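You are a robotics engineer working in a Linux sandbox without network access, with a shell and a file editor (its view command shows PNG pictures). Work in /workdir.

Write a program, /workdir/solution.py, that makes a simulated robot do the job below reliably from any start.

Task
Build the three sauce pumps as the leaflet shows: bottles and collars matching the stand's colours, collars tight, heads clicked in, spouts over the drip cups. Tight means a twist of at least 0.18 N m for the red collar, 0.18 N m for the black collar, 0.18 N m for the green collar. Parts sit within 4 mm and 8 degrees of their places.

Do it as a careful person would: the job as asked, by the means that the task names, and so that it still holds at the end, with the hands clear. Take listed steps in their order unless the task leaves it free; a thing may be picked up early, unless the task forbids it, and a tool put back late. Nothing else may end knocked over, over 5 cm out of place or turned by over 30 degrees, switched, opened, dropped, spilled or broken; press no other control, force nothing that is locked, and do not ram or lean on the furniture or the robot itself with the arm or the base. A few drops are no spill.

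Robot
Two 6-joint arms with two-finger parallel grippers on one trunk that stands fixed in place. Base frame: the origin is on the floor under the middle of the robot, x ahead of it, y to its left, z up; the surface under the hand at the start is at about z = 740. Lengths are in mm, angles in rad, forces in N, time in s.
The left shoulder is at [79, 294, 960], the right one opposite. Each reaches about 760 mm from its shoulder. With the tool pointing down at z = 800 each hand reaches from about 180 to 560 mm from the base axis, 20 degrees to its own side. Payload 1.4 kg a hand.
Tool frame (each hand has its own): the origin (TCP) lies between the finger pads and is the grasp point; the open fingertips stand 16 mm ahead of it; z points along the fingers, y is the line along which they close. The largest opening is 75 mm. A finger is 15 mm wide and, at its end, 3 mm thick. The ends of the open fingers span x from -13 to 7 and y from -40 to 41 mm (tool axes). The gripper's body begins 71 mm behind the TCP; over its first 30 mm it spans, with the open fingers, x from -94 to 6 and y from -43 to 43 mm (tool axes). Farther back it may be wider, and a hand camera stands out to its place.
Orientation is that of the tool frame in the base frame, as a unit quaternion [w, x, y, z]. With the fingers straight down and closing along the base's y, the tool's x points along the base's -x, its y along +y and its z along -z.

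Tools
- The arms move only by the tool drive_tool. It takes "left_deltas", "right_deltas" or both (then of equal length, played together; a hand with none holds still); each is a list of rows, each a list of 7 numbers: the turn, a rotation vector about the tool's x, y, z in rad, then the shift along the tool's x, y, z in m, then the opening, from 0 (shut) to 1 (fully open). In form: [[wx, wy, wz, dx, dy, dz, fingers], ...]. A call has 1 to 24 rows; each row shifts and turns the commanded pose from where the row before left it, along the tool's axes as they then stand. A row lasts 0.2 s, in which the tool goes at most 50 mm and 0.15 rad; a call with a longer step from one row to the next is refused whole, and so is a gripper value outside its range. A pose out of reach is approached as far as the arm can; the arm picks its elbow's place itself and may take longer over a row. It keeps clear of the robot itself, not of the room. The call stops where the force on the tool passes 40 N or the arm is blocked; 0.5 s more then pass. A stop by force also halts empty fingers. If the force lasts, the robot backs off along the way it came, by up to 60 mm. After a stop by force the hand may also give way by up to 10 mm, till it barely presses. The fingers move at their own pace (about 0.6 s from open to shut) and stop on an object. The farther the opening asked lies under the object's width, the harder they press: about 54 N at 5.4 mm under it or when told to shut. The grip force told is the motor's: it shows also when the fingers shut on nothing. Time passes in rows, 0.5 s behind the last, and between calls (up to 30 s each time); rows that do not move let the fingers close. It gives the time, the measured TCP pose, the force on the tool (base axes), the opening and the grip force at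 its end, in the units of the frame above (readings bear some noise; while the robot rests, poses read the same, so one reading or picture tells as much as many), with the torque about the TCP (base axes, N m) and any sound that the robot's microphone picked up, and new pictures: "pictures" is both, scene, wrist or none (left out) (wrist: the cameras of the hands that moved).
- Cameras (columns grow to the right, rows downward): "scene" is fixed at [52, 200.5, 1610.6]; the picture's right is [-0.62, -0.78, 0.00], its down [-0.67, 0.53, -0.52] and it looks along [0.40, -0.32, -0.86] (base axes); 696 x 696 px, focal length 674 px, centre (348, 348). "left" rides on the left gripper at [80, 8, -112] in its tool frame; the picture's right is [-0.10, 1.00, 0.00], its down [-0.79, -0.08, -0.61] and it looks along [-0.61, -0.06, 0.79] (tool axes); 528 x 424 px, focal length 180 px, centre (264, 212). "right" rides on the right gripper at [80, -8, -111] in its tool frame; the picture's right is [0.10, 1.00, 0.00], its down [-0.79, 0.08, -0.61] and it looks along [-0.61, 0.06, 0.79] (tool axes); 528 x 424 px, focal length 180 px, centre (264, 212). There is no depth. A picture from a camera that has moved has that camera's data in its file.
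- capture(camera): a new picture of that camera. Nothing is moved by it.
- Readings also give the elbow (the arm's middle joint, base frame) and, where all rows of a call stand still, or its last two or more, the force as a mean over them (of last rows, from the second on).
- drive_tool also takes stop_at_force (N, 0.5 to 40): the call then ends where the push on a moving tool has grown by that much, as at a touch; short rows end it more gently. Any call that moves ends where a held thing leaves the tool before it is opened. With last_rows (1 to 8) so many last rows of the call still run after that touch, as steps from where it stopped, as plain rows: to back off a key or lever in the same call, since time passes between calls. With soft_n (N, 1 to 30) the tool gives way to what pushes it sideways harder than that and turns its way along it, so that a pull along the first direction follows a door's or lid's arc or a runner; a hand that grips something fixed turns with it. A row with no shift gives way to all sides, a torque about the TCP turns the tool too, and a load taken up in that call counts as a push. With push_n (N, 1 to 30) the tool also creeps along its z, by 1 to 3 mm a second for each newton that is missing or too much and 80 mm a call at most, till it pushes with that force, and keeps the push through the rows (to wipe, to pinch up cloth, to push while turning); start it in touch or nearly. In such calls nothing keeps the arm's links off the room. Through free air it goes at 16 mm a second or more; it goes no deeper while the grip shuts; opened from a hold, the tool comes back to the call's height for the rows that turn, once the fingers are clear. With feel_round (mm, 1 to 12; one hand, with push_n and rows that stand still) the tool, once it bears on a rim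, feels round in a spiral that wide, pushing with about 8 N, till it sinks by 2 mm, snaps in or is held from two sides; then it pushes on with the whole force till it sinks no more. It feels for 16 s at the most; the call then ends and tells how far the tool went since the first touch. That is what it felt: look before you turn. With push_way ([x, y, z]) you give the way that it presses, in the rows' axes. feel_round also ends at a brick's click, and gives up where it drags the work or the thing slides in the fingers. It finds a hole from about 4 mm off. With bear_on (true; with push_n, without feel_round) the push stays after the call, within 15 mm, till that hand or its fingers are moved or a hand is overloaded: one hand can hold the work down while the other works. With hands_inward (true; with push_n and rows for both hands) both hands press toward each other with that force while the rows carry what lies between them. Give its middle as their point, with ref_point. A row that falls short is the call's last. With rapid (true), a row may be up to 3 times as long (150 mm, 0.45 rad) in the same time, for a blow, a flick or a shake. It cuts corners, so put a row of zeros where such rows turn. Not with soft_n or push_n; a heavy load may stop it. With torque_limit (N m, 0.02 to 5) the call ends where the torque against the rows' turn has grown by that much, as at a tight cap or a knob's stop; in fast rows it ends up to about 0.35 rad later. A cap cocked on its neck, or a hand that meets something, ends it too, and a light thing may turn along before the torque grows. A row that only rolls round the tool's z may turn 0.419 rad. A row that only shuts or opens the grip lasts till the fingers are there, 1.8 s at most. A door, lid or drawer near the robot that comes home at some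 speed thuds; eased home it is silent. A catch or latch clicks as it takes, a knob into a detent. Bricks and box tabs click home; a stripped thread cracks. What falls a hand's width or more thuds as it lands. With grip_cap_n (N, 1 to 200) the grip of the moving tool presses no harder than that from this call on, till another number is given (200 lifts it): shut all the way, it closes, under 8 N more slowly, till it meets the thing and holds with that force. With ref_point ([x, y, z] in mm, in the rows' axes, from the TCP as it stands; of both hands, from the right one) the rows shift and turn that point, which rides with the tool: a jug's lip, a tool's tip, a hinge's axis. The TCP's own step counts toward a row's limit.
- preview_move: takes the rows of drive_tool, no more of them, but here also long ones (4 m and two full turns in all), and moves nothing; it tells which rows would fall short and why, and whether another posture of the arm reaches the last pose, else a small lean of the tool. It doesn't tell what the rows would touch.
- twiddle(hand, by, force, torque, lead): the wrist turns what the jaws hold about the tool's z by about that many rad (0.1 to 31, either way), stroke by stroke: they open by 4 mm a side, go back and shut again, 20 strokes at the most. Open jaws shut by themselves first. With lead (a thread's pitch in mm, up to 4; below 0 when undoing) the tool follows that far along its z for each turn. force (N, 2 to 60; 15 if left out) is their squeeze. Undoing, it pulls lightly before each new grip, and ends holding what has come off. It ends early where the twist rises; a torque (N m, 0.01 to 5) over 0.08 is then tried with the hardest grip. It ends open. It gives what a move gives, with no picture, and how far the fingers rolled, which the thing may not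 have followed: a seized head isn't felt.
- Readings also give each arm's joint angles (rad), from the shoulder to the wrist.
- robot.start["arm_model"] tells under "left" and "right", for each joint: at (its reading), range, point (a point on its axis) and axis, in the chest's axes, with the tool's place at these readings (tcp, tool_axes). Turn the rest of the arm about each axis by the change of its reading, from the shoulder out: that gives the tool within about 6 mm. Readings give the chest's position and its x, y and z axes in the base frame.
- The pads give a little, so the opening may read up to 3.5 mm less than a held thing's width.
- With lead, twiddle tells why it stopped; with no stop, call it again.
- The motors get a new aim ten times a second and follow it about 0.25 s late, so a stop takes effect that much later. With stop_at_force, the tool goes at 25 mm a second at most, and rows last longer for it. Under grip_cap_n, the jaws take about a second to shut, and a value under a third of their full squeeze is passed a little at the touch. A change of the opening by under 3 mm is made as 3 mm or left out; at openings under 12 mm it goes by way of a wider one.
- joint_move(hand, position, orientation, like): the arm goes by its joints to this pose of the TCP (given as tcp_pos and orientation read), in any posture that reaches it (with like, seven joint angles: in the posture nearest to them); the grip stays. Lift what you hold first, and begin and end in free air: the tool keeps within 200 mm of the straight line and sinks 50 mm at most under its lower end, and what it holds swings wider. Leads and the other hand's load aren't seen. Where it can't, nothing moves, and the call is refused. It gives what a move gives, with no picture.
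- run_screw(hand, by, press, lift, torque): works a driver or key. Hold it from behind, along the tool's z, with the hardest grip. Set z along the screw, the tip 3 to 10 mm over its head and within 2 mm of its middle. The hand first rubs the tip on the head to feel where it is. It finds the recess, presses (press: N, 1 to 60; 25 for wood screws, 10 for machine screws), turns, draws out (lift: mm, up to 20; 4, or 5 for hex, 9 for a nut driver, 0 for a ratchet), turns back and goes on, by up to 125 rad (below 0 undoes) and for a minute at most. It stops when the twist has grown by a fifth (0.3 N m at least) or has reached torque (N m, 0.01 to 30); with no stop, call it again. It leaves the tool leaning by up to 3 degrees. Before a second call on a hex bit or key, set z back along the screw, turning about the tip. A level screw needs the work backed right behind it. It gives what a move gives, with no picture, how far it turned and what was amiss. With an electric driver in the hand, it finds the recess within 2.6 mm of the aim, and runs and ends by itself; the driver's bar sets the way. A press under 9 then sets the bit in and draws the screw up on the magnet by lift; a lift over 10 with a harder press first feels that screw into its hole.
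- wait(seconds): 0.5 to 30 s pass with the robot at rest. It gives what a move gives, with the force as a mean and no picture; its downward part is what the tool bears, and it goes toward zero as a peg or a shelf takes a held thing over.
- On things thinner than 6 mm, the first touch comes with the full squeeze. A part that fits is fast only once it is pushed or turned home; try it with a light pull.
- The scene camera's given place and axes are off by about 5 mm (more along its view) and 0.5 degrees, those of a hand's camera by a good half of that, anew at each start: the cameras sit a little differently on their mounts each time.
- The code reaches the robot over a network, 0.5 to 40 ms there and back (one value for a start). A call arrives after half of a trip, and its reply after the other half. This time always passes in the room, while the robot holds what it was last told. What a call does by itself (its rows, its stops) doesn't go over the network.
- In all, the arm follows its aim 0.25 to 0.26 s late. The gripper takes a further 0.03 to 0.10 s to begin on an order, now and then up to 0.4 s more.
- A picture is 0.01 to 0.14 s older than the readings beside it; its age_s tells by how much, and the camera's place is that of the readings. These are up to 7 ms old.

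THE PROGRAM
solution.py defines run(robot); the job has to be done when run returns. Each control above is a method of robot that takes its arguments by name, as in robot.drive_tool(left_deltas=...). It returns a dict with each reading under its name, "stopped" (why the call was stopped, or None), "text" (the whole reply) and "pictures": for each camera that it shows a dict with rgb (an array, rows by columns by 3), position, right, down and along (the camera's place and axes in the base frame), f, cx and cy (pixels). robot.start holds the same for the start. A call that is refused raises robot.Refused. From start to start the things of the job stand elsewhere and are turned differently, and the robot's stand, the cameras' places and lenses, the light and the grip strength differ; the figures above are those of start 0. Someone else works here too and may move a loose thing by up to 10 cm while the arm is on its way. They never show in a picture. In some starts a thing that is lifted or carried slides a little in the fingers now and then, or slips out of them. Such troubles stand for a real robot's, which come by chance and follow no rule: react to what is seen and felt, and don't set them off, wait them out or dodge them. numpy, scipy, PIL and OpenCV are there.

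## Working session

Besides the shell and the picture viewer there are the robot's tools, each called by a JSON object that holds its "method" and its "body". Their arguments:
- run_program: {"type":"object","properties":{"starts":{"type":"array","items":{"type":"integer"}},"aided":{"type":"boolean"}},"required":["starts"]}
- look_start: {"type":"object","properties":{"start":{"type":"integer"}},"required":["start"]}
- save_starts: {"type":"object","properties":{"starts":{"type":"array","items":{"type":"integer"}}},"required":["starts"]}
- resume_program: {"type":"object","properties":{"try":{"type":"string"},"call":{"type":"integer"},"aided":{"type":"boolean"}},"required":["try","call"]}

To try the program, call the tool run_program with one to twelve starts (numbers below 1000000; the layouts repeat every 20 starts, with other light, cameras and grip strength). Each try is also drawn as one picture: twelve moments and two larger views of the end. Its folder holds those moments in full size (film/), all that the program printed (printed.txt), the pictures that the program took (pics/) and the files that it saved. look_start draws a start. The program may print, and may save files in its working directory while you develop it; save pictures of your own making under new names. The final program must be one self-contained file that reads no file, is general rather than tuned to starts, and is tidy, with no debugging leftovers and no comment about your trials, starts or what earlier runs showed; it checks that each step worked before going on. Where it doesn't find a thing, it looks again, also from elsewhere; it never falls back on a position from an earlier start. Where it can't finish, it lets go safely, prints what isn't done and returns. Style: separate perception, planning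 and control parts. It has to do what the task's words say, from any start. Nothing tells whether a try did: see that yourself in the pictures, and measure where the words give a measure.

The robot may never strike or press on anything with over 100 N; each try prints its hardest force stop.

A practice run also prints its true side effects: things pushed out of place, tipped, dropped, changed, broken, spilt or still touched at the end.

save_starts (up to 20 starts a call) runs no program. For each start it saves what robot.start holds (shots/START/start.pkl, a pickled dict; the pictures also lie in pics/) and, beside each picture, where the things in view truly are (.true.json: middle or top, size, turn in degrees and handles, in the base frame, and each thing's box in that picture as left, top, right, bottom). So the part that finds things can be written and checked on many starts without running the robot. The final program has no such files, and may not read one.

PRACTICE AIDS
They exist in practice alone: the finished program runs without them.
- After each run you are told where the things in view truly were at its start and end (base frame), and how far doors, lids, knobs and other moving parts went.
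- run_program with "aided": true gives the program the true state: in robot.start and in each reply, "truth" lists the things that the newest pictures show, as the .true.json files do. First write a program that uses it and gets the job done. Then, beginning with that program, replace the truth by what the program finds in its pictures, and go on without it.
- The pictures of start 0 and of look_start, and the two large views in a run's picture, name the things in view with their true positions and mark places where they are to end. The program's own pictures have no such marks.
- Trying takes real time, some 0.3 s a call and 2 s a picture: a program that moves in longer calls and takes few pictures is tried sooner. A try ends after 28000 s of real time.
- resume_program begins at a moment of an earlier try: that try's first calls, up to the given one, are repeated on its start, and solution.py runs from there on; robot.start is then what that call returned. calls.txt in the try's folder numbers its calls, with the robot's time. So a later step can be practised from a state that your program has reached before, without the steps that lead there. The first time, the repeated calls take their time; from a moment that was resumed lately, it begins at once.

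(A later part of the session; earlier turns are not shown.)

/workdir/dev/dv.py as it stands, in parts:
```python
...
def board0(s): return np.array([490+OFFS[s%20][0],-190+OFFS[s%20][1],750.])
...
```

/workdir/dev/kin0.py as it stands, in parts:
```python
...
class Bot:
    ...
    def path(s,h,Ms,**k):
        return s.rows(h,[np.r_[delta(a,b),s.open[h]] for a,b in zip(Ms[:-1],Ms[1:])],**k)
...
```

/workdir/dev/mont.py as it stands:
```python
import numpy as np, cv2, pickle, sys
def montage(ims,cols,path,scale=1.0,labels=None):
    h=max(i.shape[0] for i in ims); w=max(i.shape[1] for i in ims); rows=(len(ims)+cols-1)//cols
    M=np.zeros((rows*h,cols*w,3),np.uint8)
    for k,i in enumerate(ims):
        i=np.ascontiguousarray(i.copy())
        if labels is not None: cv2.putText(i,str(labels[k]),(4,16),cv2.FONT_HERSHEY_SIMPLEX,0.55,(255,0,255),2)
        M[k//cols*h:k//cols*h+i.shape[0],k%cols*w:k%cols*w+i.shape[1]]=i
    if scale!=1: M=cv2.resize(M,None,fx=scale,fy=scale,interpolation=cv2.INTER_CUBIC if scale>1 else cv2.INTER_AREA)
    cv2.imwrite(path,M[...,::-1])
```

```bash
cd /workdir; sort -k2 -n /tmp/mem.log | tail -2; cat > dev/sum.sh <<'E'
#!/bin/bash
# sum.sh RUN [pattern]
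for d in /workdir/runs/$1_start*; do echo "== $(basename $d) $(tail -1 $d/out.txt | cut -c1-22) $(tail -3 $d/printed.txt | tr '\n' ' ' | cut -c1-150)"; grep -E "${2:-SETBACK|BOARD|EARLY|missing .|NOT LOC|Traceback|struck}" $d/out.txt | sed -E 's/^\[ *([0-9]+) +[0-9]+s cpu *[0-9]+\]/\1/; s/ +/ /g' | cut -c1-${3:-130}; grep -E "heard: .*(thud|crack)|stopped" $d/replies.txt | sed -E 's/(left|right) joints allow[^]]*\]//; s/push_way[^]]*\]//' | cut -c1-170; done
E
chmod +x dev/sum.sh; dev/sum.sh 036; dev/sum.sh 036 "twists" 200 | grep -E "twists" | awk 'match($0,/turned -[0-9.]+/){ } {print}' | grep -E " [3-9][0-9]\.[] ].*idle" | cut -c1-170
```

```text
20:01:23 1696 4.00
20:00:53 1945 2.97
== 036_start1 [ 968  1158s cpu 104]  All three pumps are built. 
162 SETBACK the drip cup does not go in None
338 SETBACK the fingers have missed the tube [ 150.51 -353.63 11.64]
== 036_start12 [1113  1298s cpu 111]  All three pumps are built. 
52 SURVEY leaflet [230.41 -5.17 -9.53] missing tube head
62 EARLY tube [143.81 -88.54 11.24]
919 SETBACK the head does not go in None
== 036_start19 [1099  1315s cpu 114]  All three pumps are built. 
109 SETBACK no way for the drip cup None
110 SETBACK no drip cup can be taken [-128.37 51.22 10.02]
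124 struck out drip cup [-128.37 51.22 10.02]
877 SETBACK the head is not clicked in with its spout over the cup None
998 SETBACK the head is not clicked in with its spout over the cup None
1028 SETBACK the fingers have missed the head [-142.24 -45.33 3.23]
1029 SETBACK stopped in row 1 (right hand): the force on the tool passed its limit at 49 N (the readings are from after the stop);
1029 drive_tool {} |  stops so far: 1, the hardest at 49 N stopped in row 1 (right hand): the force on the tool passed its limit at 49 N (the readings are from after the 
== 036_start2 [1091  1397s cpu 123]  Not done: the head of the green pump. 
292 SETBACK no free way None
904 SETBACK the fingers have missed the head [ 21.44 219.66 9.95]
932 SETBACK the fingers have missed the head [ 22.72 219.19 10.03]
958 SETBACK the way to the head is blocked [ 20.81 220.19 8.04]
985 SETBACK the fingers have missed the head [ 29.09 218.88 9.99]
1014 SETBACK the fingers have missed the head [ 27.54 221.27 10.06]
1041 SETBACK the fingers have missed the head [ 27.43 221.13 9.96]
1068 SETBACK the fingers have missed the head [ 27.9 220.72 9.67]
== 036_start4 [ 953  1202s cpu 102]  All three pumps are built. 
50 EARLY tube [ 202.16 -152.53 2.2 ]
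487 NOT LOCATED r 12 0.95 [0. 0. 0. 0. 0. 0.]
491 NOT LOCATED r 12 0.94 [0. 0. 0. 0. 0. 0.]
493 NOT LOCATED r 20 0.94 [0. 0. 0. 0. 0. 0.]
== 036_start5 [1119  1333s cpu 122]  All three pumps are built. 
49 EARLY tube [134.91 -80.94 11.72]
189 SETBACK the drip cup does not go in None
457 SETBACK the green collar is not where it was [-13.08 325.79 8.45]
1051 NOT LOCATED r 0 0.0 [0. 0. 0. 0. 0. 0.]
1060 NOT LOCATED r 0 0.0 [0. 0. 0. 0. 0. 0.]
473 twists [ 4. -1. 2. 6. 76.] idle [4. 6. 7. 7. 8. 5.] turned -575.0 off [-0.16 0.07 4.62] [12.3 1. 0.3] 40.6
570 twists [10. 1. 1. 13. 56.] idle [ 4. 5. 8. 3. 8. -4.] turned -575.0 off [-1.68 1.44 5.28] [11.6 2.2 2.3] 41.0
669 twists [ 3. 3. 9. 37. 52.] idle [5. 8. 6. 0. 9. 8.] turned -575.0 off [-4.12 0.66 2.5 ] [-5.4 -3.2 -2.2] 41.0
571 twists [ 2. -1. 8. 14. 67.] idle [6. 9. 4. 8. 4. 1.] turned -575.0 off [-3.7 0.31 2.22] [4.4 4.7 1. ] 40.8
690 twists [12. 86.] idle [5. 2. 3. 3. 2.] turned -567.0 off [-2.9 -1.98 3.74] [ 2.7 1.2 -0.4] 40.5
448 twists [ 6. 8. 4. 12. 90.] idle [ 4. -1. 6. 3. 4. 7.] turned -575.0 off [-0.01 0.46 6.38] [6.6 0.6 1.8] 40.7
545 twists [-1. 10. 3. 15. 93.] idle [6. 4. 0. 6. 3. 4.] turned -575.0 off [-1.47 1.32 3.05] [-7.9 -1.5 -0.3] 40.1
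643 twists [ 2. -6. 0. 20. 93.] idle [5. 8. 5. 6. 9. 2.] turned -575.0 off [-5.16 1.14 3.11] [4.6 2.9 3.8] 40.7
433 twists [ 1. 6. 0. 14. 90.] idle [6. 4. 8. 4. 4. 5.] turned -575.0 off [ 0.27 -0.61 6.45] [2. 0.6 0. ] 40.6
534 twists [ 4. 8. -1. 10. 53.] idle [4. 0. 9. 4. 7. 5.] turned -575.0 off [ 0.57 -1.77 4.11] [10.6 4.5 -0.5] 40.6
633 twists [ 4. 5. 5. 4. -1. 56.] idle [2. 2. 6. 5. 7. 5.] turned -560.0 off [-1.53 1.34 4.71] [4.2 4.2 2.1] 40.9
474 twists [ 2. 4. 2. 13. 69.] idle [6. 5. 4. 6. 8. 8.] turned -575.0 off [-0.55 0.93 4.24] [-2.2 -0.3 0.1] 40.8
583 twists [ 6. 7. 5. 6. 99.] idle [4. 3. 4. 9. 5. 5.] turned -575.0 off [-0.64 1.44 5.64] [4.7 1.5 1.7] 40.2
684 twists [-2. 2. 1. 6. -4. 34.] idle [ 5. 8. 11. 5. 11. 9.] turned -560.0 off [1.02 1.29 2.45] [-5. -3.8 0.6] 40.5
572 twists [ 3. 6. 4. 18. 81.] idle [4. 5. 5. 3. 3. 7.] turned -575.0 off [-0.3 -0.32 5.55] [-8.7 0.4 0.2] 40.9
673 twists [ 1. 6. 6. 6. 56.] idle [6. 3. 5. 3. 6. 4.] turned -575.0 off [-2.54 -0.68 6.13] [ 1.4 1. -0.2] 40.6
777 twists [ 8. 10. 4. 9. 69.] idle [ 0. 1. 4. 4. 5. -2.] turned -575.0 off [0.63 0.68 5.83] [-7.1 -2.6 -1.2] 40.6
```

```bash
cd /workdir; cat > dev/log.sh <<'E'
#!/bin/bash
# log.sh RUN_START first last [pattern]
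sed -E 's/^\[ *([0-9]+) +[0-9]+s cpu *[0-9]+\]/\1/; s/ +/ /g; s/\[ /[/g; s/ \]/]/g' /workdir/runs/$1/out.txt | awk -v a=$2 -v b=$3 '$1>=a && $1<=b' | grep -E "${4:-.}" | cut -c1-${5:-170}
E
chmod +x dev/log.sh; dev/log.sh 036_start2 845 935 "TASK|PLAN|truth|refit|grip|shut|SETB|hand|found|sink"; cat dev/show.py; ls runs/036_start2/dbg | awk -F_ '$1>=880 && $1<=935' | tr '\n' ' '
```

```text
845 TASK head black fasten
853 shut 26.7 28.0 41.1
863 TASK head green place
863 PLAN take head [-35.87 -331.82 9.22] 9.41 r(-81,-328,24 w18 tilt22) r(-15,191,25 w18 tilt21) l(8,223,21 w8 tilt9) l(34,-95,164 w8 tilt90)
867 refit head [0.12 0.08 0.24 -0.1 0.37 0.4] 128 0.42
867 truth | true-est [-4.03 141.45 0.38] tilt 90 (est 90) yaw -97.0 age 45
870 refit head [0.83 -0.41 1.42 0.63 0.04 -0.71] 57 0.34
870 at grip [0.59 0.07 1.26 2.36 -2.75 -2.14] [-1. -0.3 2.1]
873 shut 18.3 17.5 41.1
874 in hand head [0.25 -0.01 -0.36 -0.81 -0.97 -0.46]
876 PLAN leave head [-33.67 -331.59 52.87] 7.43 r(-16,191,23 w19 tilt21) l(8,223,21 w8 tilt9) l(34,-95,164 w8 tilt90)
883 sink 6 6.17 [-0.6 -0.47 4.08]
884 sink 3 -0.01 [0.4 0.81 6.09]
890 refit head [2.32 1.58 6.37 -2.36 4.47 0.7] 126 0.42
890 PLAN take head [19.2 221.16 10.58] 2.24 l(1,228,22 w8 tilt21) l(30,-87,168 w8 tilt68)
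895 refit head [-2.33 -1.7 -5.32 2.18 -1.36 -0.8] 77 0.47
895 truth | true-est [-33.38 -45.8 0.22] tilt 90 (est 90) yaw -126.0 age 0
895 PLAN take head [21.38 219.8 9.78] 2.66 l(7,226,21 w8 tilt8) l(34,-95,164 w8 tilt90)
899 refit head [-0.01 0.07 -0.08 0.37 -0.16 0.24] 86 0.49
899 truth | true-est [-33.74 -45.64 -0.02] tilt 90 (est 90) yaw -126.0 age 0
902 refit head [-0.03 -0.05 0.46 -0.3 0.02 -0.07] 87 0.48
902 at grip [-0.15 -0.15 0.79 1.06 0.23 -0.39] [-4.2 1.3 2.2]
904 shut 0.0 8.2 25.4
904 SETBACK the fingers have missed the head [21.44 219.66 9.95]
922 refit head [0.04 -0.05 0.23 -0.25 0.2 -0.42] 375 0.41
922 TASK head green place
922 PLAN take head [21.19 219.87 9.53] 3.59 l(5,230,19 w8 tilt33) l(27,-85,168 w8 tilt69)
926 refit head [-0.02 0.06 0.21 -0.12 0.16 0.22] 75 0.53
926 truth | true-est [-33.07 -46.02 0.24] tilt 90 (est 90) yaw -126.0 age 11
929 refit head [2.55 -3.75 -1.06 1.65 -0.83 0.28] 68 0.58
929 at grip [3.1 -4. -1.32 1.34 -2.22 0.06] [1.7 0.4 0.4]
932 shut 0.0 8.2 10.8
932 SETBACK the fingers have missed the head [22.72 219.19 10.03]
import sys,glob,cv2; sys.path.insert(0,'/workdir/dev')
from mont import montage
"usage: show.py run first last [cols] [filter]"
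d=glob.glob(f'/workdir/runs/{sys.argv[1]}')[0] if '_' in sys.argv[1] else glob.glob(f'/workdir/runs/{sys.argv[1]}*')[0]; a,b=int(sys.argv[2]),int(sys.argv[3])
F=[f for f in sorted(glob.glob(d+'/dbg/*.jpg')) if a<=int(f.split('/')[-1][:4])<=b and (len(sys.argv)<6 or sys.argv[5] in f)]
cols=int(sys.argv[4]) if len(sys.argv)>4 else 4; w=min(560,1600//cols)
montage([cv2.resize(i:=cv2.imread(f)[...,::-1],(w,w*i.shape[0]//i.shape[1]),interpolation=cv2.INTER_AREA) for f in F[:cols*4]],cols,'/workdir/pics/m.png'); print(len(F))
0880_188_held.jpg 0890_189_refit.jpg 0895_190_refit.jpg 0899_191_refit.jpg 0902_192_refit.jpg 0922_193_refit.jpg 0926_194_refit.jpg 0929_195_refit.jpg 
```

```bash
cd /workdir; python dev/show.py 036_start2 865 935 4 refit; python - <<'E'
import sys; sys.path[:0]=['src','dev']
from dv import board0
print(board0(2))
E
grep -E "^(903|904|931|932) " runs/036_start2/replies.txt | cut -c1-200; sed -n '903,905p' runs/036_start2/calls.txt | cut -c1-200
```

```text
9
[ 440. -140.  750.]
903 drive_tool {'grip_cap_n': 45} | left joints allow a turn about the tool's z of: [3.316, -0.698]
904 drive_tool {} | left joints allow a turn about the tool's z of: [3.316, -0.698]
931 drive_tool {'grip_cap_n': 45} | left joints allow a turn about the tool's z of: [3.316, -0.873]
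932 drive_tool {} | left joints allow a turn about the tool's z of: [3.316, -0.873]
903 1077.4 s drive_tool
904 1078.3 s drive_tool
905 1079.2 s drive_tool
```

View /workdir/pics/m.png

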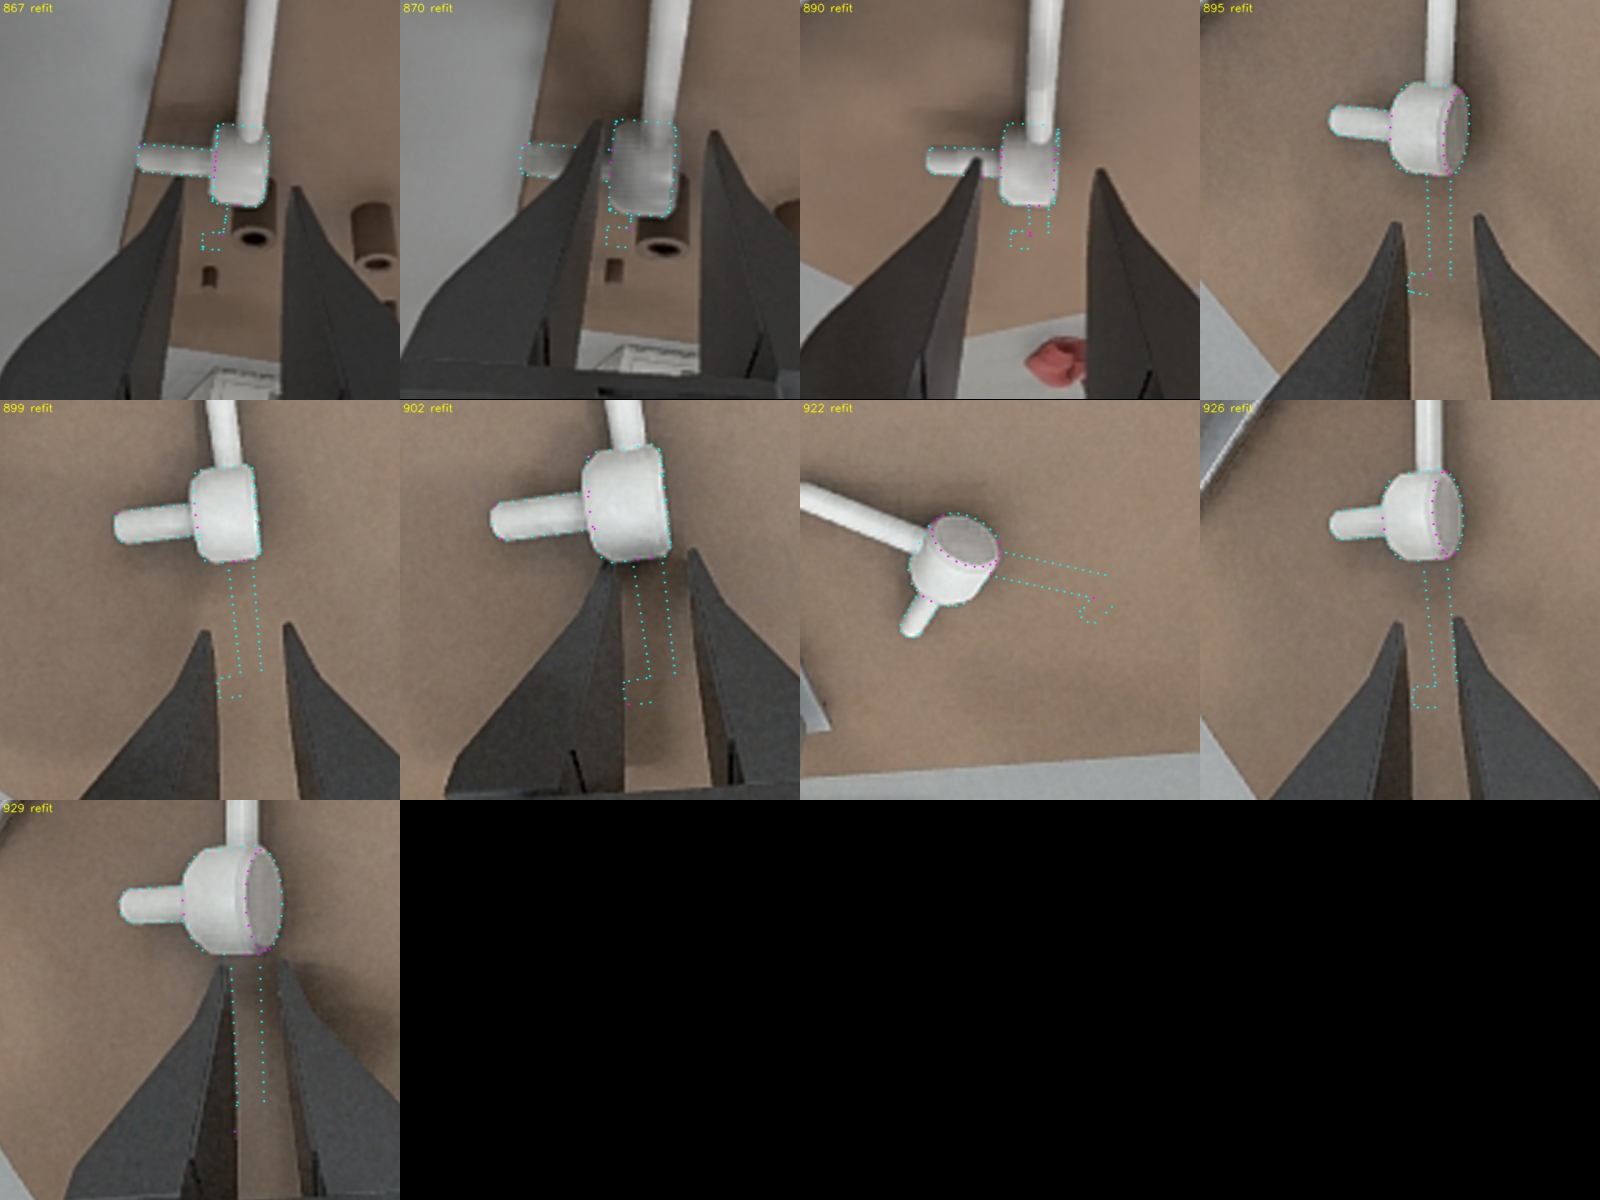

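```bash
cd /workdir; dev/log.sh 036_start1 100 166 "TASK|PLAN|truth|grip|shut|SETB|hand|sink|ENTER|miss|rim|slip" 150 | tail -42 | head -30; dev/log.sh 036_start5 130 190 "PLAN|ENTER|rim|sink|SETB" 150 | tail -22 | head -12; grep heard runs/036_start1/replies.txt | cut -c1-30,100-200 | head
```

```text
111 in hand drip cup [0.07 0.39 0.03 -0.64 -0.17 -0.44]
113 slip? 34 0.8 34 0.83 0.41
113 PLAN leave drip cup [2.71 171.38 53.56] 0.48 r(-11,79,27 w44 tilt20)
115 slip? 34 0.84 34 0.87 0.58
117 miss [-0.22 -0.5 -0.95] [-0.3 -0.11]
118 sink 7 5.04 [-2.18 -0.18 5.23]
118 ENTERED 0.99 of 3.0 aimed [0. 0. 0.] | true-est [-1.41 -0.43 5.49] tilt 1 (est 0) yaw -9.0 age 1
119 on rim at [0.15 -0.7 -0.03]
119 slip? 34 0.82 34 0.85 0.27
122 miss [-0.53 -0.72 -0.74] [0.3 0.08]
123 sink 7 4.25 [-3.63 -1.71 4.7]
123 ENTERED 1.49 of 3.0 aimed [-0. 0.2 0.] | true-est [-1.36 0.63 4.99] tilt 1 (est 0) yaw -9.0 age 1
124 on rim at [0.38 -0.78 -0.13]
124 slip? 34 0.83 34 0.85 0.28
127 miss [0.01 -2.28 -1.57] [0.37 0.1]
129 miss [-1.1 0.43 -0.53] [0.39 0.08]
131 miss [-1.08 0.53 -0.9] [-0.07 -0.05]
133 miss [0.04 1.22 0.75] [-0.09 -0.07]
134 sink 7 5.3 [-3.34 -1.94 4.36]
134 ENTERED 1.06 of 3.0 aimed [-0.2 1.4 0.] | true-est [-3.09 1.01 5.56] tilt 1 (est 1) yaw -9.0 age 1
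135 on rim at [1.33 -0.51 -0.14]
135 slip? 34 0.71 34 0.84 2.33
138 miss [-0.99 0.72 -1.79] [0.4 -0.12]
140 miss [-0.04 0.55 0.91] [-0.09 -0.2]
141 sink 8 5.37 [-2.4 -0.67 4.75]
141 ENTERED 0.96 of 3.0 aimed [-0.4 2.2 0.] | true-est [-2.78 1.77 6.46] tilt 6 (est 0) yaw -8.0 age 1
142 on rim at [0.82 1.43 -0.14]
142 slip? 34 0.73 34 0.89 2.83
145 miss [-0.41 -0.22 -1.68] [0.28 -0.18]
146 sink 6 2.93 [-1.68 -0.01 4.17]
139 PLAN leave drip cup [-131.89 319.4 51.44] 0.3 r(-10,79,28 w44 tilt11)
144 sink 7 5.12 [-1.46 -0.95 4.4]
144 ENTERED 1.21 of 3.0 aimed [0. 0. 0.] | true-est [-0.53 -0.14 6.71] tilt 1 (est 0) yaw 68.0 age 1
145 on rim at [-0.36 0.44 -0.8]
153 sink 7 5.64 [0.18 0.76 4.36]
154 sink 4 0.1 [-2.46 -0.48 6.58]
154 ENTERED 1.72 of 3.0 aimed [0. 0.2 0.] | true-est [-0.5 -0.26 7.22] tilt 1 (est 0) yaw 68.0 age 2
155 on rim at [0.79 -0.27 -0.96]
159 sink 6 3.67 [-1.77 -0.13 4.17]
159 ENTERED 1.7 of 3.0 aimed [0. 0.4 0.] | true-est [-0.72 -0.18 5.2] tilt 1 (est 0) yaw 68.0 age 1
160 on rim at [-0.14 0.03 -0.92]
166 sink 7 4.81 [-0.73 -0.8 4.]
840 drive_tool {'push_n': 17, 719314]} | right joints allow a turn about the tool's z of: [2.269, -1.745] heard: snap
902 drive_tool {'push_n': 17, 075627]} | right joints allow a turn about the tool's z of: [2.618, -1.571] heard: snap
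956 drive_tool {'push_n': 17, 71711]} | right joints allow a turn about the tool's z of: [2.793, -1.222] heard: snap
```

```bash
cd /workdir; dev/log.sh 036_start19 70 140 "TASK|PLAN|truth|grip|shut|SETB|found|refit drip|flip|struck" 150 | head -30;  dev/log.sh 036_start19 845 1035 "TASK|PLAN|truth|grip|shut|SETB|found|spout|push|head \[.*heading|slip" 170 | head -70
```

```text
80 TASK drip cup black place
80 PLAN take drip cup [-124.79 138.06 9.55] 0.32 r(-125,139,21 w45 tilt10) r(-13,0,29 w45 tilt10)
84 flip 0.75 0.43
84 refit drip cup [-0.06 0.03 0. 0.32 0.07 0.41] 86 0.75
84 truth | true-est [-0.53 -0.13 0.04] tilt 0 (est 0) yaw -90.0 age 0
87 refit drip cup [1.42 -0.02 -0. -0.07 0.41 -0.] 43 0.64
87 at grip [1.31 -0.23 -0.01 1.38 -1.39 -0.85] [0.5 0.6 0.2]
90 shut 42.8 44.6 10.6
93 PLAN leave drip cup [-124.81 138.81 52.98] 0.22 r(-11,-0,28 w44 tilt11)
105 TASK drip cup red place
105 PLAN take drip cup [-124.61 60.02 9.55] 0.2 r(-125,60,22 w45 tilt20) r(-11,80,30 w45 tilt20)
109 flip 0.07 0.31
109 refit drip cup [-48.34 -173.37 -0.18 -3.76 -8.8 0.47] 81 0.31
109 truth | true-est [-0.63 -21.22 -0.02] tilt 0 (est 180) yaw -91.0 age 0
109 PLAN take drip cup [-128.37 51.22 10.02] 1000.0
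109 SETBACK no way for the drip cup None
110 TASK drip cup red place
110 SETBACK no drip cup can be taken [-128.37 51.22 10.02]
124 refit drip cup [-0.03 0.01 -0.02 -0.08 -1.58 0.28] 215 0.14
124 struck out drip cup [-128.37 51.22 10.02]
124 found drip cup [-128.32 30.13 9.51] up 1.0 [21.35 7.23] | true-est [-0.68 -0.13 0.49] tilt 0 (est 0) yaw -91.0 age 0
124 TASK drip cup red place
124 PLAN take drip cup [-128.32 30.13 9.51] 0.2 r(-128,30,22 w45 tilt20) r(-11,80,30 w45 tilt20)
128 flip 0.86 0.72
128 refit drip cup [-0.07 0.04 -0. -0.4 -0.21 0.14] 81 0.86
128 truth | true-est [-0.28 0.08 0.34] tilt 0 (est 0) yaw -91.0 age 0
131 refit drip cup [-0.07 -0.03 0. -0.04 0.07 0.16] 36 0.96
131 at grip [-0.09 0.03 -0.6 -0.34 -1.63 -0.55] [2.4 2.3 0.5]
134 shut 43.0 44.6 10.4
137 PLAN leave drip cup [-128.24 29.47 52.33] 0.14 r(-10,79,30 w44 tilt20)
859 head [1.83 0.59 42.57 -1.54 0.3 0.8] heading 172.7 97 0.63 | true-est [-179.47 -147.95 -144.54] tilt 89 (est 0) yaw 88.0 age 0
859 TASK head red fasten
863 head [-0.69 0.08 -4.13 -0.2 -0.05 -0.73] heading 168.57 59 0.25 | true-est [-169.55 -129.76 -144.54] tilt 89 (est 0) yaw 88.0 age 0
865 head [-1. 0.86 7.37 0.27 -0. -0.24] heading 175.93 57 0.43 | true-est [-169.88 -131.79 -144.54] tilt 89 (est 0) yaw 88.0 age 0
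867 shut 26.7 28.0 50.0
868 head [-0.69 0.54 0.04 0.15 0.07 -0.32] heading 175.97 58 0.38 | true-est [-169.39 -128.16 -144.54] tilt 89 (est 0) yaw 88.0 age 0
868 spout [4.03 4.03]
870 head [-1.09 0.71 0.18 0.25 0.16 0.25] heading -179.83 54 0.34 | true-est [-169.32 -126.13 -144.54] tilt 89 (est 0) yaw 88.0 age 0
870 spout [-0.17 -0.17]
871 push 17 True 5.9 [1.07 0.73 14.64]
877 head [-1.5 0.75 -15.87 -0.48 0.13 -0.19] heading 164.29 116 0.67 | true-est [-169.94 -125.64 -143.15] tilt 89 (est 0) yaw 88.0 age 0
877 SETBACK the head is not clicked in with its spout over the cup None
878 TASK head red fasten
881 head [-0.79 1.37 0.17 -0.26 0.08 -0.18] heading 164.45 57 0.68 | true-est [-171.01 -133.45 -143.15] tilt 89 (est 0) yaw 88.0 age 0
883 head [0.34 1.22 -0.5 -0.42 0.25 -0.51] heading 163.94 57 0.61 | true-est [-170.99 -133.37 -143.15] tilt 89 (est 0) yaw 88.0 age 0
886 shut 26.7 28.0 50.2
887 head [0.18 1.5 -0.12 -0.38 0.25 -0.59] heading 163.82 57 0.58 | true-est [-171.05 -133.61 -143.15] tilt 89 (est 0) yaw 88.0 age 0
887 spout [16.18 16.18]
889 head [-2.14 0.72 -1.89 -0.07 0.25 0.97] heading 178.1 61 0.57 | true-est [-169.94 -125.72 -143.15] tilt 89 (est 0) yaw 88.0 age 0
889 spout [1.9 1.9]
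891 head [-2.07 0.58 -0.02 -0.23 0.1 0.98] heading 179.96 62 0.58 | true-est [-169.94 -125.72 -143.15] tilt 89 (est 0) yaw 88.0 age 0
891 spout [0.04 0.04]
892 push 17 True 4.73 [1.1 0.05 15.29]
898 head [-1.14 0.91 0.51 -0.65 0.27 -0.] heading -179.53 117 0.74 | true-est [-169.48 -125.69 -143.15] tilt 89 (est 0) yaw 88.0 age 0
898 TASK head black place
898 PLAN take head [-62.09 -220.9 10.11] 3.82 r(-90,-243,25 w28 tilt36) r(51,-9,163 w28 tilt60)
902 truth | true-est [0.74 -0.21 0.13] tilt 90 (est 90) yaw 18.0 age 0
905 at grip [-0.24 -0.2 -1.06 0.54 1.23 0.85] [-4.2 3.9 2.3]
908 shut 26.7 28.0 49.9
911 slip? 83 0.67 83 0.69 0.19
911 PLAN leave head [-62.52 -218.99 50.83] 1.64 r(51,-8,163 w28 tilt60)
914 slip? 72 0.5 71 0.56 0.8
920 slip? 73 0.53 71 0.58 0.71
925 slip? 73 0.54 71 0.6 0.74
934 slip? 73 0.52 72 0.59 0.73
941 slip? 73 0.53 71 0.59 0.73
946 slip? 72 0.52 71 0.56 0.74
958 slip? 72 0.54 73 0.59 0.78
969 slip? 72 0.55 72 0.6 0.74
980 head [2.55 -0.78 -31.69 0.1 0.15 0.75] heading 98.48 44 0.55 | true-est [7.31 4.63 -0.26] tilt 4 (est 0) yaw -158.0 age 0
980 TASK head black fasten
983 head [0.16 2.1 -2.29 0.14 -0.39 0.42] heading 96.18 58 0.42 | true-est [-6.88 -1.78 -0.26] tilt 4 (est 0) yaw -158.0 age 0
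985 head [0.36 1.81 -3.48 0.28 -0.44 0.47] heading 92.69 56 0.37 | true-est [-8.01 -1.93 -0.26] tilt 4 (est 0) yaw -158.0 age 0
988 shut 26.5 28.0 50.0
989 head [0.41 1.86 1.73 0.37 -0.21 1.08] heading 94.41 57 0.35 | true-est [-9.75 -2.06 0.74] tilt 3 (est 0) yaw -158.0 age 0
989 spout [85.59 85.59]
991 head [0.7 2.28 3.36 0.23 0.11 0.41] heading -176.62 58 0.25 | true-est [0.44 -8.56 -0.26] tilt 3 (est 0) yaw -73.0 age 0
991 spout [0. 0.]
992 push 17 True 6.19 [0.1 -0.24 14.32]
998 head [-0.76 0.34 17.06 -0.28 -0.63 -0.2] heading -162.94 114 0.71 | true-est [1.11 -7.95 -0.15] tilt 0 (est 0) yaw -73.0 age 0
998 SETBACK the head is not clicked in with its spout over the cup None
999 TASK head black fasten
1002 head [-0.91 0.29 0.35 -0.42 -0.64 -0.33] heading -162.6 60 0.64 | true-est [-0.15 0.42 -0.15] tilt 0 (est 0) yaw -73.0 age 0
1004 head [-1.02 1.35 0.93 -0.82 -0.23 -0.99] heading -161.68 64 0.66 | true-est [-0.2 0.58 -0.15] tilt 0 (est 0) yaw -73.0 age 0
1006 shut 26.5 28.0 50.1
1007 head [-0.72 1.91 -0.03 -0.75 -0.67 -0.37] heading -161.71 59 0.62 | true-est [-0.34 0.02 -0.15] tilt 0 (est 0) yaw -73.0 age 0
1007 spout [-18.29 -18.29]
1009 head [-1.84 -0.63 8.1 -0.78 -0.17 -0.66] heading -171.89 62 0.55 | true-est [-2.89 -3.95 -0.15] tilt 1 (est 0) yaw -81.0 age 0
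1009 spout [-8.11 -8.11]
1011 head [-0.2 1.67 0.92 -0.64 -0.22 -0.26] heading -179.08 60 0.6 | true-est [-0.89 0.05 -0.15] tilt 1 (est 0) yaw -90.0 age 0
1011 spout [-0.92 -0.92]
1012 push 17 True 3.59 [1.85 -0.23 15.55]
1018 head [0.23 0.84 -0.98 -0.66 0.07 -0.54] heading 179.94 112 0.68 | true-est [-1.09 1.16 -0.15] tilt 0 (est 0) yaw -90.0 age 0
1018 TASK head green place
1018 PLAN take head [-142.84 -45.97 3.65] 3.57 r(-179,-54,16 w28 tilt20) r(50,-91,168 w28 tilt75)
1022 truth | true-est [0.65 -0.15 0.09] tilt 89 (est 92) yaw 88.0 age 0
1025 at grip [-0.64 -0.04 -0.43 1.06 2.94 -3.2] [-11.5 -1.1 23.]
1028 shut 32.3 28.0 50.0
1028 SETBACK the fingers have missed the head [-142.24 -45.33 3.23]
1029 SETBACK stopped in row 1 (right hand): the force on the tool passed its limit at 49 N (the readings are from after the stop); the commanded pose is now the measured 
```

```bash
cd /workdir; dev/log.sh 036_start19 1018 1062 "" 150 | head -32; python dev/show.py 036_start19 1020 1062 4 refit; sed -n '1023,1030p' runs/036_start19/calls.txt; grep -E "^10(2[3-9]) " runs/036_start19/replies.txt | cut -c1-330
```

```text
1018 track tube [-0.8 -0.65 0.09] 138 0.63
1018 head [0.23 0.84 -0.98 -0.66 0.07 -0.54] heading 179.94 112 0.68 | true-est [-1.09 1.16 -0.15] tilt 0 (est 0) yaw -90.0 age 0
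1018 TASK head green place
1018 PLAN take head [-142.84 -45.97 3.65] 3.57 r(-179,-54,16 w28 tilt20) r(50,-91,168 w28 tilt75)
1022 look r 651 0.6 [0.11 0.02 -0.01 -0.3 -0.54 -0.07]
1022 refit head [3.95 -2.33 0.48 0.19 0.12 0.26] 142 0.61
1022 truth | true-est [0.65 -0.15 0.09] tilt 89 (est 92) yaw 88.0 age 0
1025 look r 572 0.56 [0.05 0.01 -0.04 -0.46 -0.51 1.12]
1025 refit head [-0.55 0.01 -0.57 0.41 0.53 -0.68] 59 0.7
1025 at grip [-0.64 -0.04 -0.43 1.06 2.94 -3.2] [-11.5 -1.1 23.]
1028 shut 32.3 28.0 50.0
1028 SETBACK the fingers have missed the head [-142.24 -45.33 3.23]
1029 SETBACK stopped in row 1 (right hand): the force on the tool passed its limit at 49 N (the readings are from after the stop); the commanded pose 
1033 look r 451 0.76 [0.06 -0.11 -0.01 -0.58 -0.64 -0.22]
1035 look r 330 0.67 [-0.04 0. -0.1 -0.08 -1. -0.84]
1037 look r 301 0.81 [-0.01 -0.11 0.12 -0.37 0.76 0.44]
1040 look r 337 0.76 [-0. -0.11 0.34 -0.68 1.82 -0.14]
1042 look r 411 0.61 [-0.04 -0.16 0. 0.65 0.69 -0.43]
1044 refit head [-1.75 1.18 1.43 -0.77 -0.96 0.42] 358 0.69
1044 SEARCHED [-181.13 -57.71 15.54] missing
1044 TASK head green place
1044 PLAN take head [-143.01 -46.28 3.66] 5.02 r(-176,-45,15 w28 tilt16) r(46,-90,157 w28 tilt90)
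1048 look r 284 0.63 [-0.09 0.02 -0.09 -0.69 -0.46 -0.74]
1048 refit head [-4.72 1.52 -0.34 0.48 0.08 -0.93] 153 0.7
1048 truth | true-est [0.53 0.2 1.28] tilt 89 (est 85) yaw 89.0 age 0
1051 look r 239 0.6 [0.06 0.02 -0.04 -0.07 -0.12 0.18]
1051 refit head [1.85 -0.07 0.17 0.08 -0.49 -0.02] 70 0.66
1051 at grip [1.92 0.12 0.04 -0.34 -2.01 -1.26] [-2.6 -1.2 5.8]
1054 shut 26.7 28.0 50.2
1055 look r 210 0.58 [-0.05 -0.03 0.28 -0.09 1.31 -0.02]
1055 in hand head [-1.34 -0.13 2.43 -1.91 1.29 -1.29]
1057 look r 279 0.62 [-0.03 -0.04 -0.04 0.01 -0.23 -0.56]
5
1023 1203.9 s drive_tool
1024 1205.2 s drive_tool
1025 1205.3 s capture
1026 1206.2 s drive_tool
1027 1211.7 s drive_tool
1028 1212.7 s drive_tool
1029 1213.5 s drive_tool
1030 1215.3 s drive_tool
1023 drive_tool {} | right joints allow a turn about the tool's z of: [3.665, -0.698]
1024 drive_tool {} | right joints allow a turn about the tool's z of: [3.665, -0.698]
1026 drive_tool {} | right joints allow a turn about the tool's z of: [3.665, -0.698]
1027 drive_tool {'grip_cap_n': 45} | right joints allow a turn about the tool's z of: [3.665, -0.698]
1028 drive_tool {} | right joints allow a turn about the tool's z of: [3.665, -0.698]
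1029 drive_tool {} | right joints allow a turn about the tool's z of: [3.665, -0.698] stops so far: 1, the hardest at 49 N stopped in row 1 (right hand): the force on the tool passed its limit at 49 N (the readings are from after the stop); the commanded pose is now the measured one
```

View /workdir/pics/m.png

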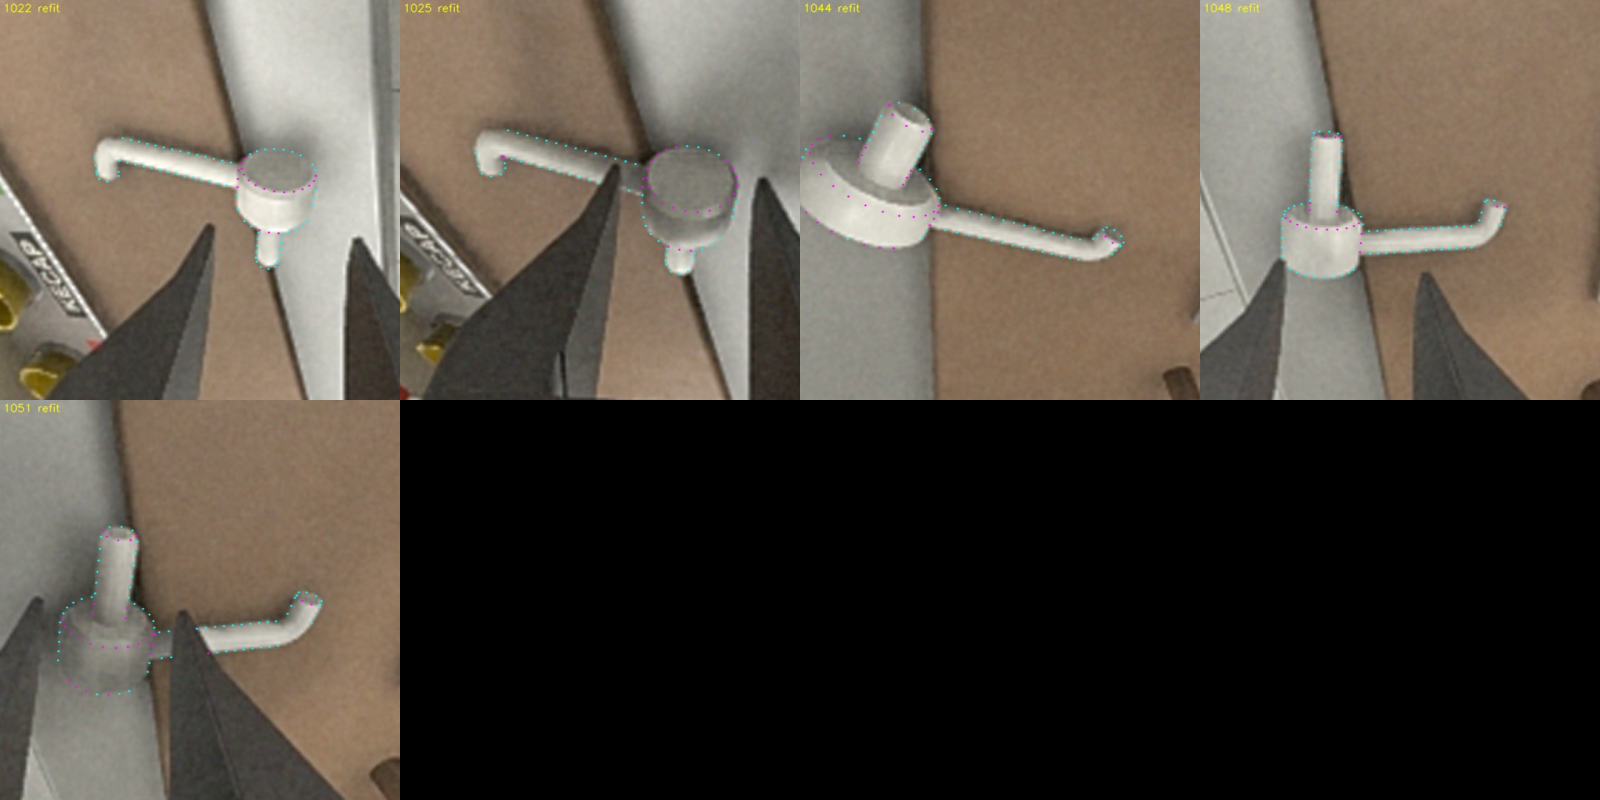

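```bash
cd /workdir; dev/log.sh 036_start1 325 362 "PLAN|truth|grip|shut|SETB|refit" 170; dev/log.sh 036_start12 800 960 "PLAN|truth|at grip|in hand|ENTER|rim|SETB" 150 | head -34; dev/log.sh 036_start2 276 300 "PLAN|SETB|TASK" 190;  dev/log.sh 036_start19 912 972 "ENTER|rim" 150
```

```text
328 PLAN take tube [152.45 -353.29 12.33] 7.72 r(140,-373,16 w21 tilt52) r(46,-75,123 w21 tilt80)
332 refit tube [-0.24 -0.02 0.47 -2.03 0.02 -0.52] 74 0.57
332 truth | true-est [0.57 0.26 0.19] tilt 99 (est 100) yaw -16.0 age 0
335 refit tube [0.1 -0.04 0.09 0.08 -0.37 -0.17] 76 0.52
335 at grip [-0.06 0.27 0.1 2.83 0.64 -0.7] [-10.9 9.8 3.9]
338 shut 29.4 20.8 41.2
338 SETBACK the fingers have missed the tube [150.51 -353.63 11.64]
355 refit tube [0.26 -0.28 1.24 -0.58 0.81 1.56] 379 0.58
355 refit spring [0.07 -0.1 0.01 0.17 -0.2 -0.07] 133 0.6
355 PLAN take tube [149.92 -352.82 13.2] 8.86 r(131,-396,14 w21 tilt49) r(47,-70,148 w21 tilt90)
359 refit tube [-0.14 0.03 -0.02 1.19 -0.15 -1.32] 73 0.58
359 truth | true-est [0.88 -0.02 0.12] tilt 99 (est 100) yaw -15.0 age 0
362 refit tube [0.39 -0.11 0.16 0.32 0.07 -0.06] 64 0.57
362 at grip [-0.13 0.23 0.19 0.98 2.16 -0.94] [-8.6 6.5 3.9]
802 PLAN take head [-145.3 -214.1 4.84] 3.69 r(-164,-223,16 w8 tilt23) r(30,87,169 w8 tilt68)
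807 truth | true-est [-0.1 -0.84 0.54] tilt 92 (est 93) yaw -140.0 age 0
810 at grip [-0.23 -0.34 0.17 -0.94 0.14 -0.19] [-0.2 -1.2 3.2]
813 in hand head [-0.91 -0.41 0.9 -2.8 0.41 -1.86]
815 in hand head [-0.31 -5.44 -0.03 -0.02 -0.25 0.08]
815 in hand head [-0.3 -0.03 -0.04 0.08 -0.04 0.06]
815 PLAN leave head [-143.82 -217.73 48.98] 1.09 r(32,87,169 w8 tilt69)
827 ENTERED -0.24 of 22.9 aimed [0. 0. 0.] | true-est [-4.49 -4.72 6.25] tilt 6 (est 2) yaw -133.0 age 1
828 on rim at [2.31 3.54 -0.36]
838 ENTERED 0.65 of 22.9 aimed [0. 0. 0.] | true-est [-6.44 -4.96 6.13] tilt 5 (est 3) yaw -133.0 age 1
839 on rim at [3.91 3.96 -0.84]
849 ENTERED 0.74 of 22.9 aimed [0. 0. 0.] | true-est [-5.3 -4.69 5.13] tilt 6 (est 2) yaw -133.0 age 1
850 on rim at [2.39 2.93 -1.36]
860 ENTERED 0.46 of 22.9 aimed [0. 0. 0.] | true-est [-5.76 -4.77 5.92] tilt 5 (est 2) yaw -133.0 age 1
861 on rim at [2.86 3.81 -0.05]
865 ENTERED 0.89 of 22.9 aimed [0. 0. 0.] | true-est [-3.59 -3.63 0.73] tilt 6 (est 1) yaw -132.0 age 1
866 on rim at [1.13 1.68 -0.64]
876 ENTERED 0.39 of 22.9 aimed [0. 0. 0.] | true-est [-6. -6.15 3.9] tilt 5 (est 2) yaw -133.0 age 1
877 on rim at [0.96 2.53 -2.02]
885 ENTERED 0.36 of 22.9 aimed [0. 0. 0.] | true-est [-6.78 -4.11 3.77] tilt 6 (est 2) yaw -133.0 age 1
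886 on rim at [2.34 3.3 -0.05]
896 ENTERED 0.79 of 22.9 aimed [0. 0. 0.] | true-est [-6.24 -5.15 5.16] tilt 6 (est 2) yaw -132.0 age 1
897 on rim at [2.32 2.85 -1.22]
903 ENTERED 0.83 of 22.9 aimed [0. 0. 0.] | true-est [-5.11 -5.67 3.96] tilt 6 (est 2) yaw -133.0 age 1
904 on rim at [1.37 3.94 -1.41]
906 PLAN leave head [32.82 99.56 186.11] 0.57 r(-100,-244,21 w8 tilt26)
919 SETBACK the head does not go in None
920 PLAN take head [-119.85 -245.17 9.89] 2.87 r(-100,-245,20 w8 tilt24) r(31,88,168 w8 tilt68)
924 truth | true-est [-0.18 1.15 0.03] tilt 90 (est 90) yaw 102.0 age 0
927 at grip [0.03 0.17 0.42 0.49 0.18 -0.83] [5. 2.5 4.1]
930 in hand head [-0.9 -0.3 0.08 -0.56 -0.18 -0.36]
932 PLAN leave head [-121.92 -245.25 52.38] 1.05 r(32,87,168 w8 tilt68)
939 ENTERED 21.42 of 22.9 aimed [0. 0. 0.] | true-est [-2.97 -4.04 21.] tilt 6 (est 1) yaw -132.0 age 39
279 TASK tube green place
279 PLAN take tube [84.59 -216.89 11.81] 10.26 r(65,-223,19 w8 tilt39) r(-125,85,19 w8 tilt37) r(-137,156,25 w21 tilt25) r(48,-78,132 w21 tilt60)
292 PLAN leave tube [84.69 -217.05 55.09] 6.42 r(-125,85,20 w7 tilt38) r(-137,156,25 w21 tilt25) r(48,-78,132 w21 tilt60)
292 SETBACK no free way None
293 TASK tube green place
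293 PLAN leave tube [36.23 -210.35 104.83] 6.41 r(-112,25,20 w7 tilt38) r(-115,96,25 w21 tilt25) r(48,-78,132 w21 tilt60)
295 PLAN leave tube [-112.76 42.29 34.97] 6.71 r(-130,60,19 w7 tilt44) r(-120,131,21 w21 tilt13) r(52,-79,130 w21 tilt70)
919 ENTERED 1.11 of 22.9 aimed [0. 0. 0.] | true-est [-1.16 1.18 3.84] tilt 2 (est 1) yaw -140.0 age 1
920 on rim at [0.27 2.84 -0.41]
924 ENTERED 0.78 of 22.9 aimed [0. 0. 0.] | true-est [-1.95 0.66 4.45] tilt 1 (est 1) yaw -140.0 age 1
925 on rim at [0.22 2.75 -0.22]
933 ENTERED 2.08 of 22.9 aimed [0. 0. 0.] | true-est [-0.87 0.54 3.73] tilt 1 (est 1) yaw -140.0 age 1
934 on rim at [0.6 3.03 -0.45]
940 ENTERED 1.65 of 22.9 aimed [0. 0. 0.] | true-est [-0.67 -0.66 4.41] tilt 2 (est 1) yaw -140.0 age 1
941 on rim at [0.01 2.66 -0.37]
945 ENTERED 0.99 of 22.9 aimed [0. 0. 0.] | true-est [0.27 0.05 4.64] tilt 1 (est 1) yaw -140.0 age 1
946 on rim at [0.31 2.99 -0.24]
957 ENTERED 1.94 of 22.9 aimed [0. 0. 0.] | true-est [-1.96 -1.72 5.75] tilt 1 (est 1) yaw -140.0 age 2
958 on rim at [1.79 4.59 -0.84]
968 ENTERED 1.76 of 22.9 aimed [0. 0. 0.] | true-est [-1.21 -2.88 4.52] tilt 0 (est 2) yaw -140.0 age 1
969 on rim at [2.37 4.85 -1.06]
```

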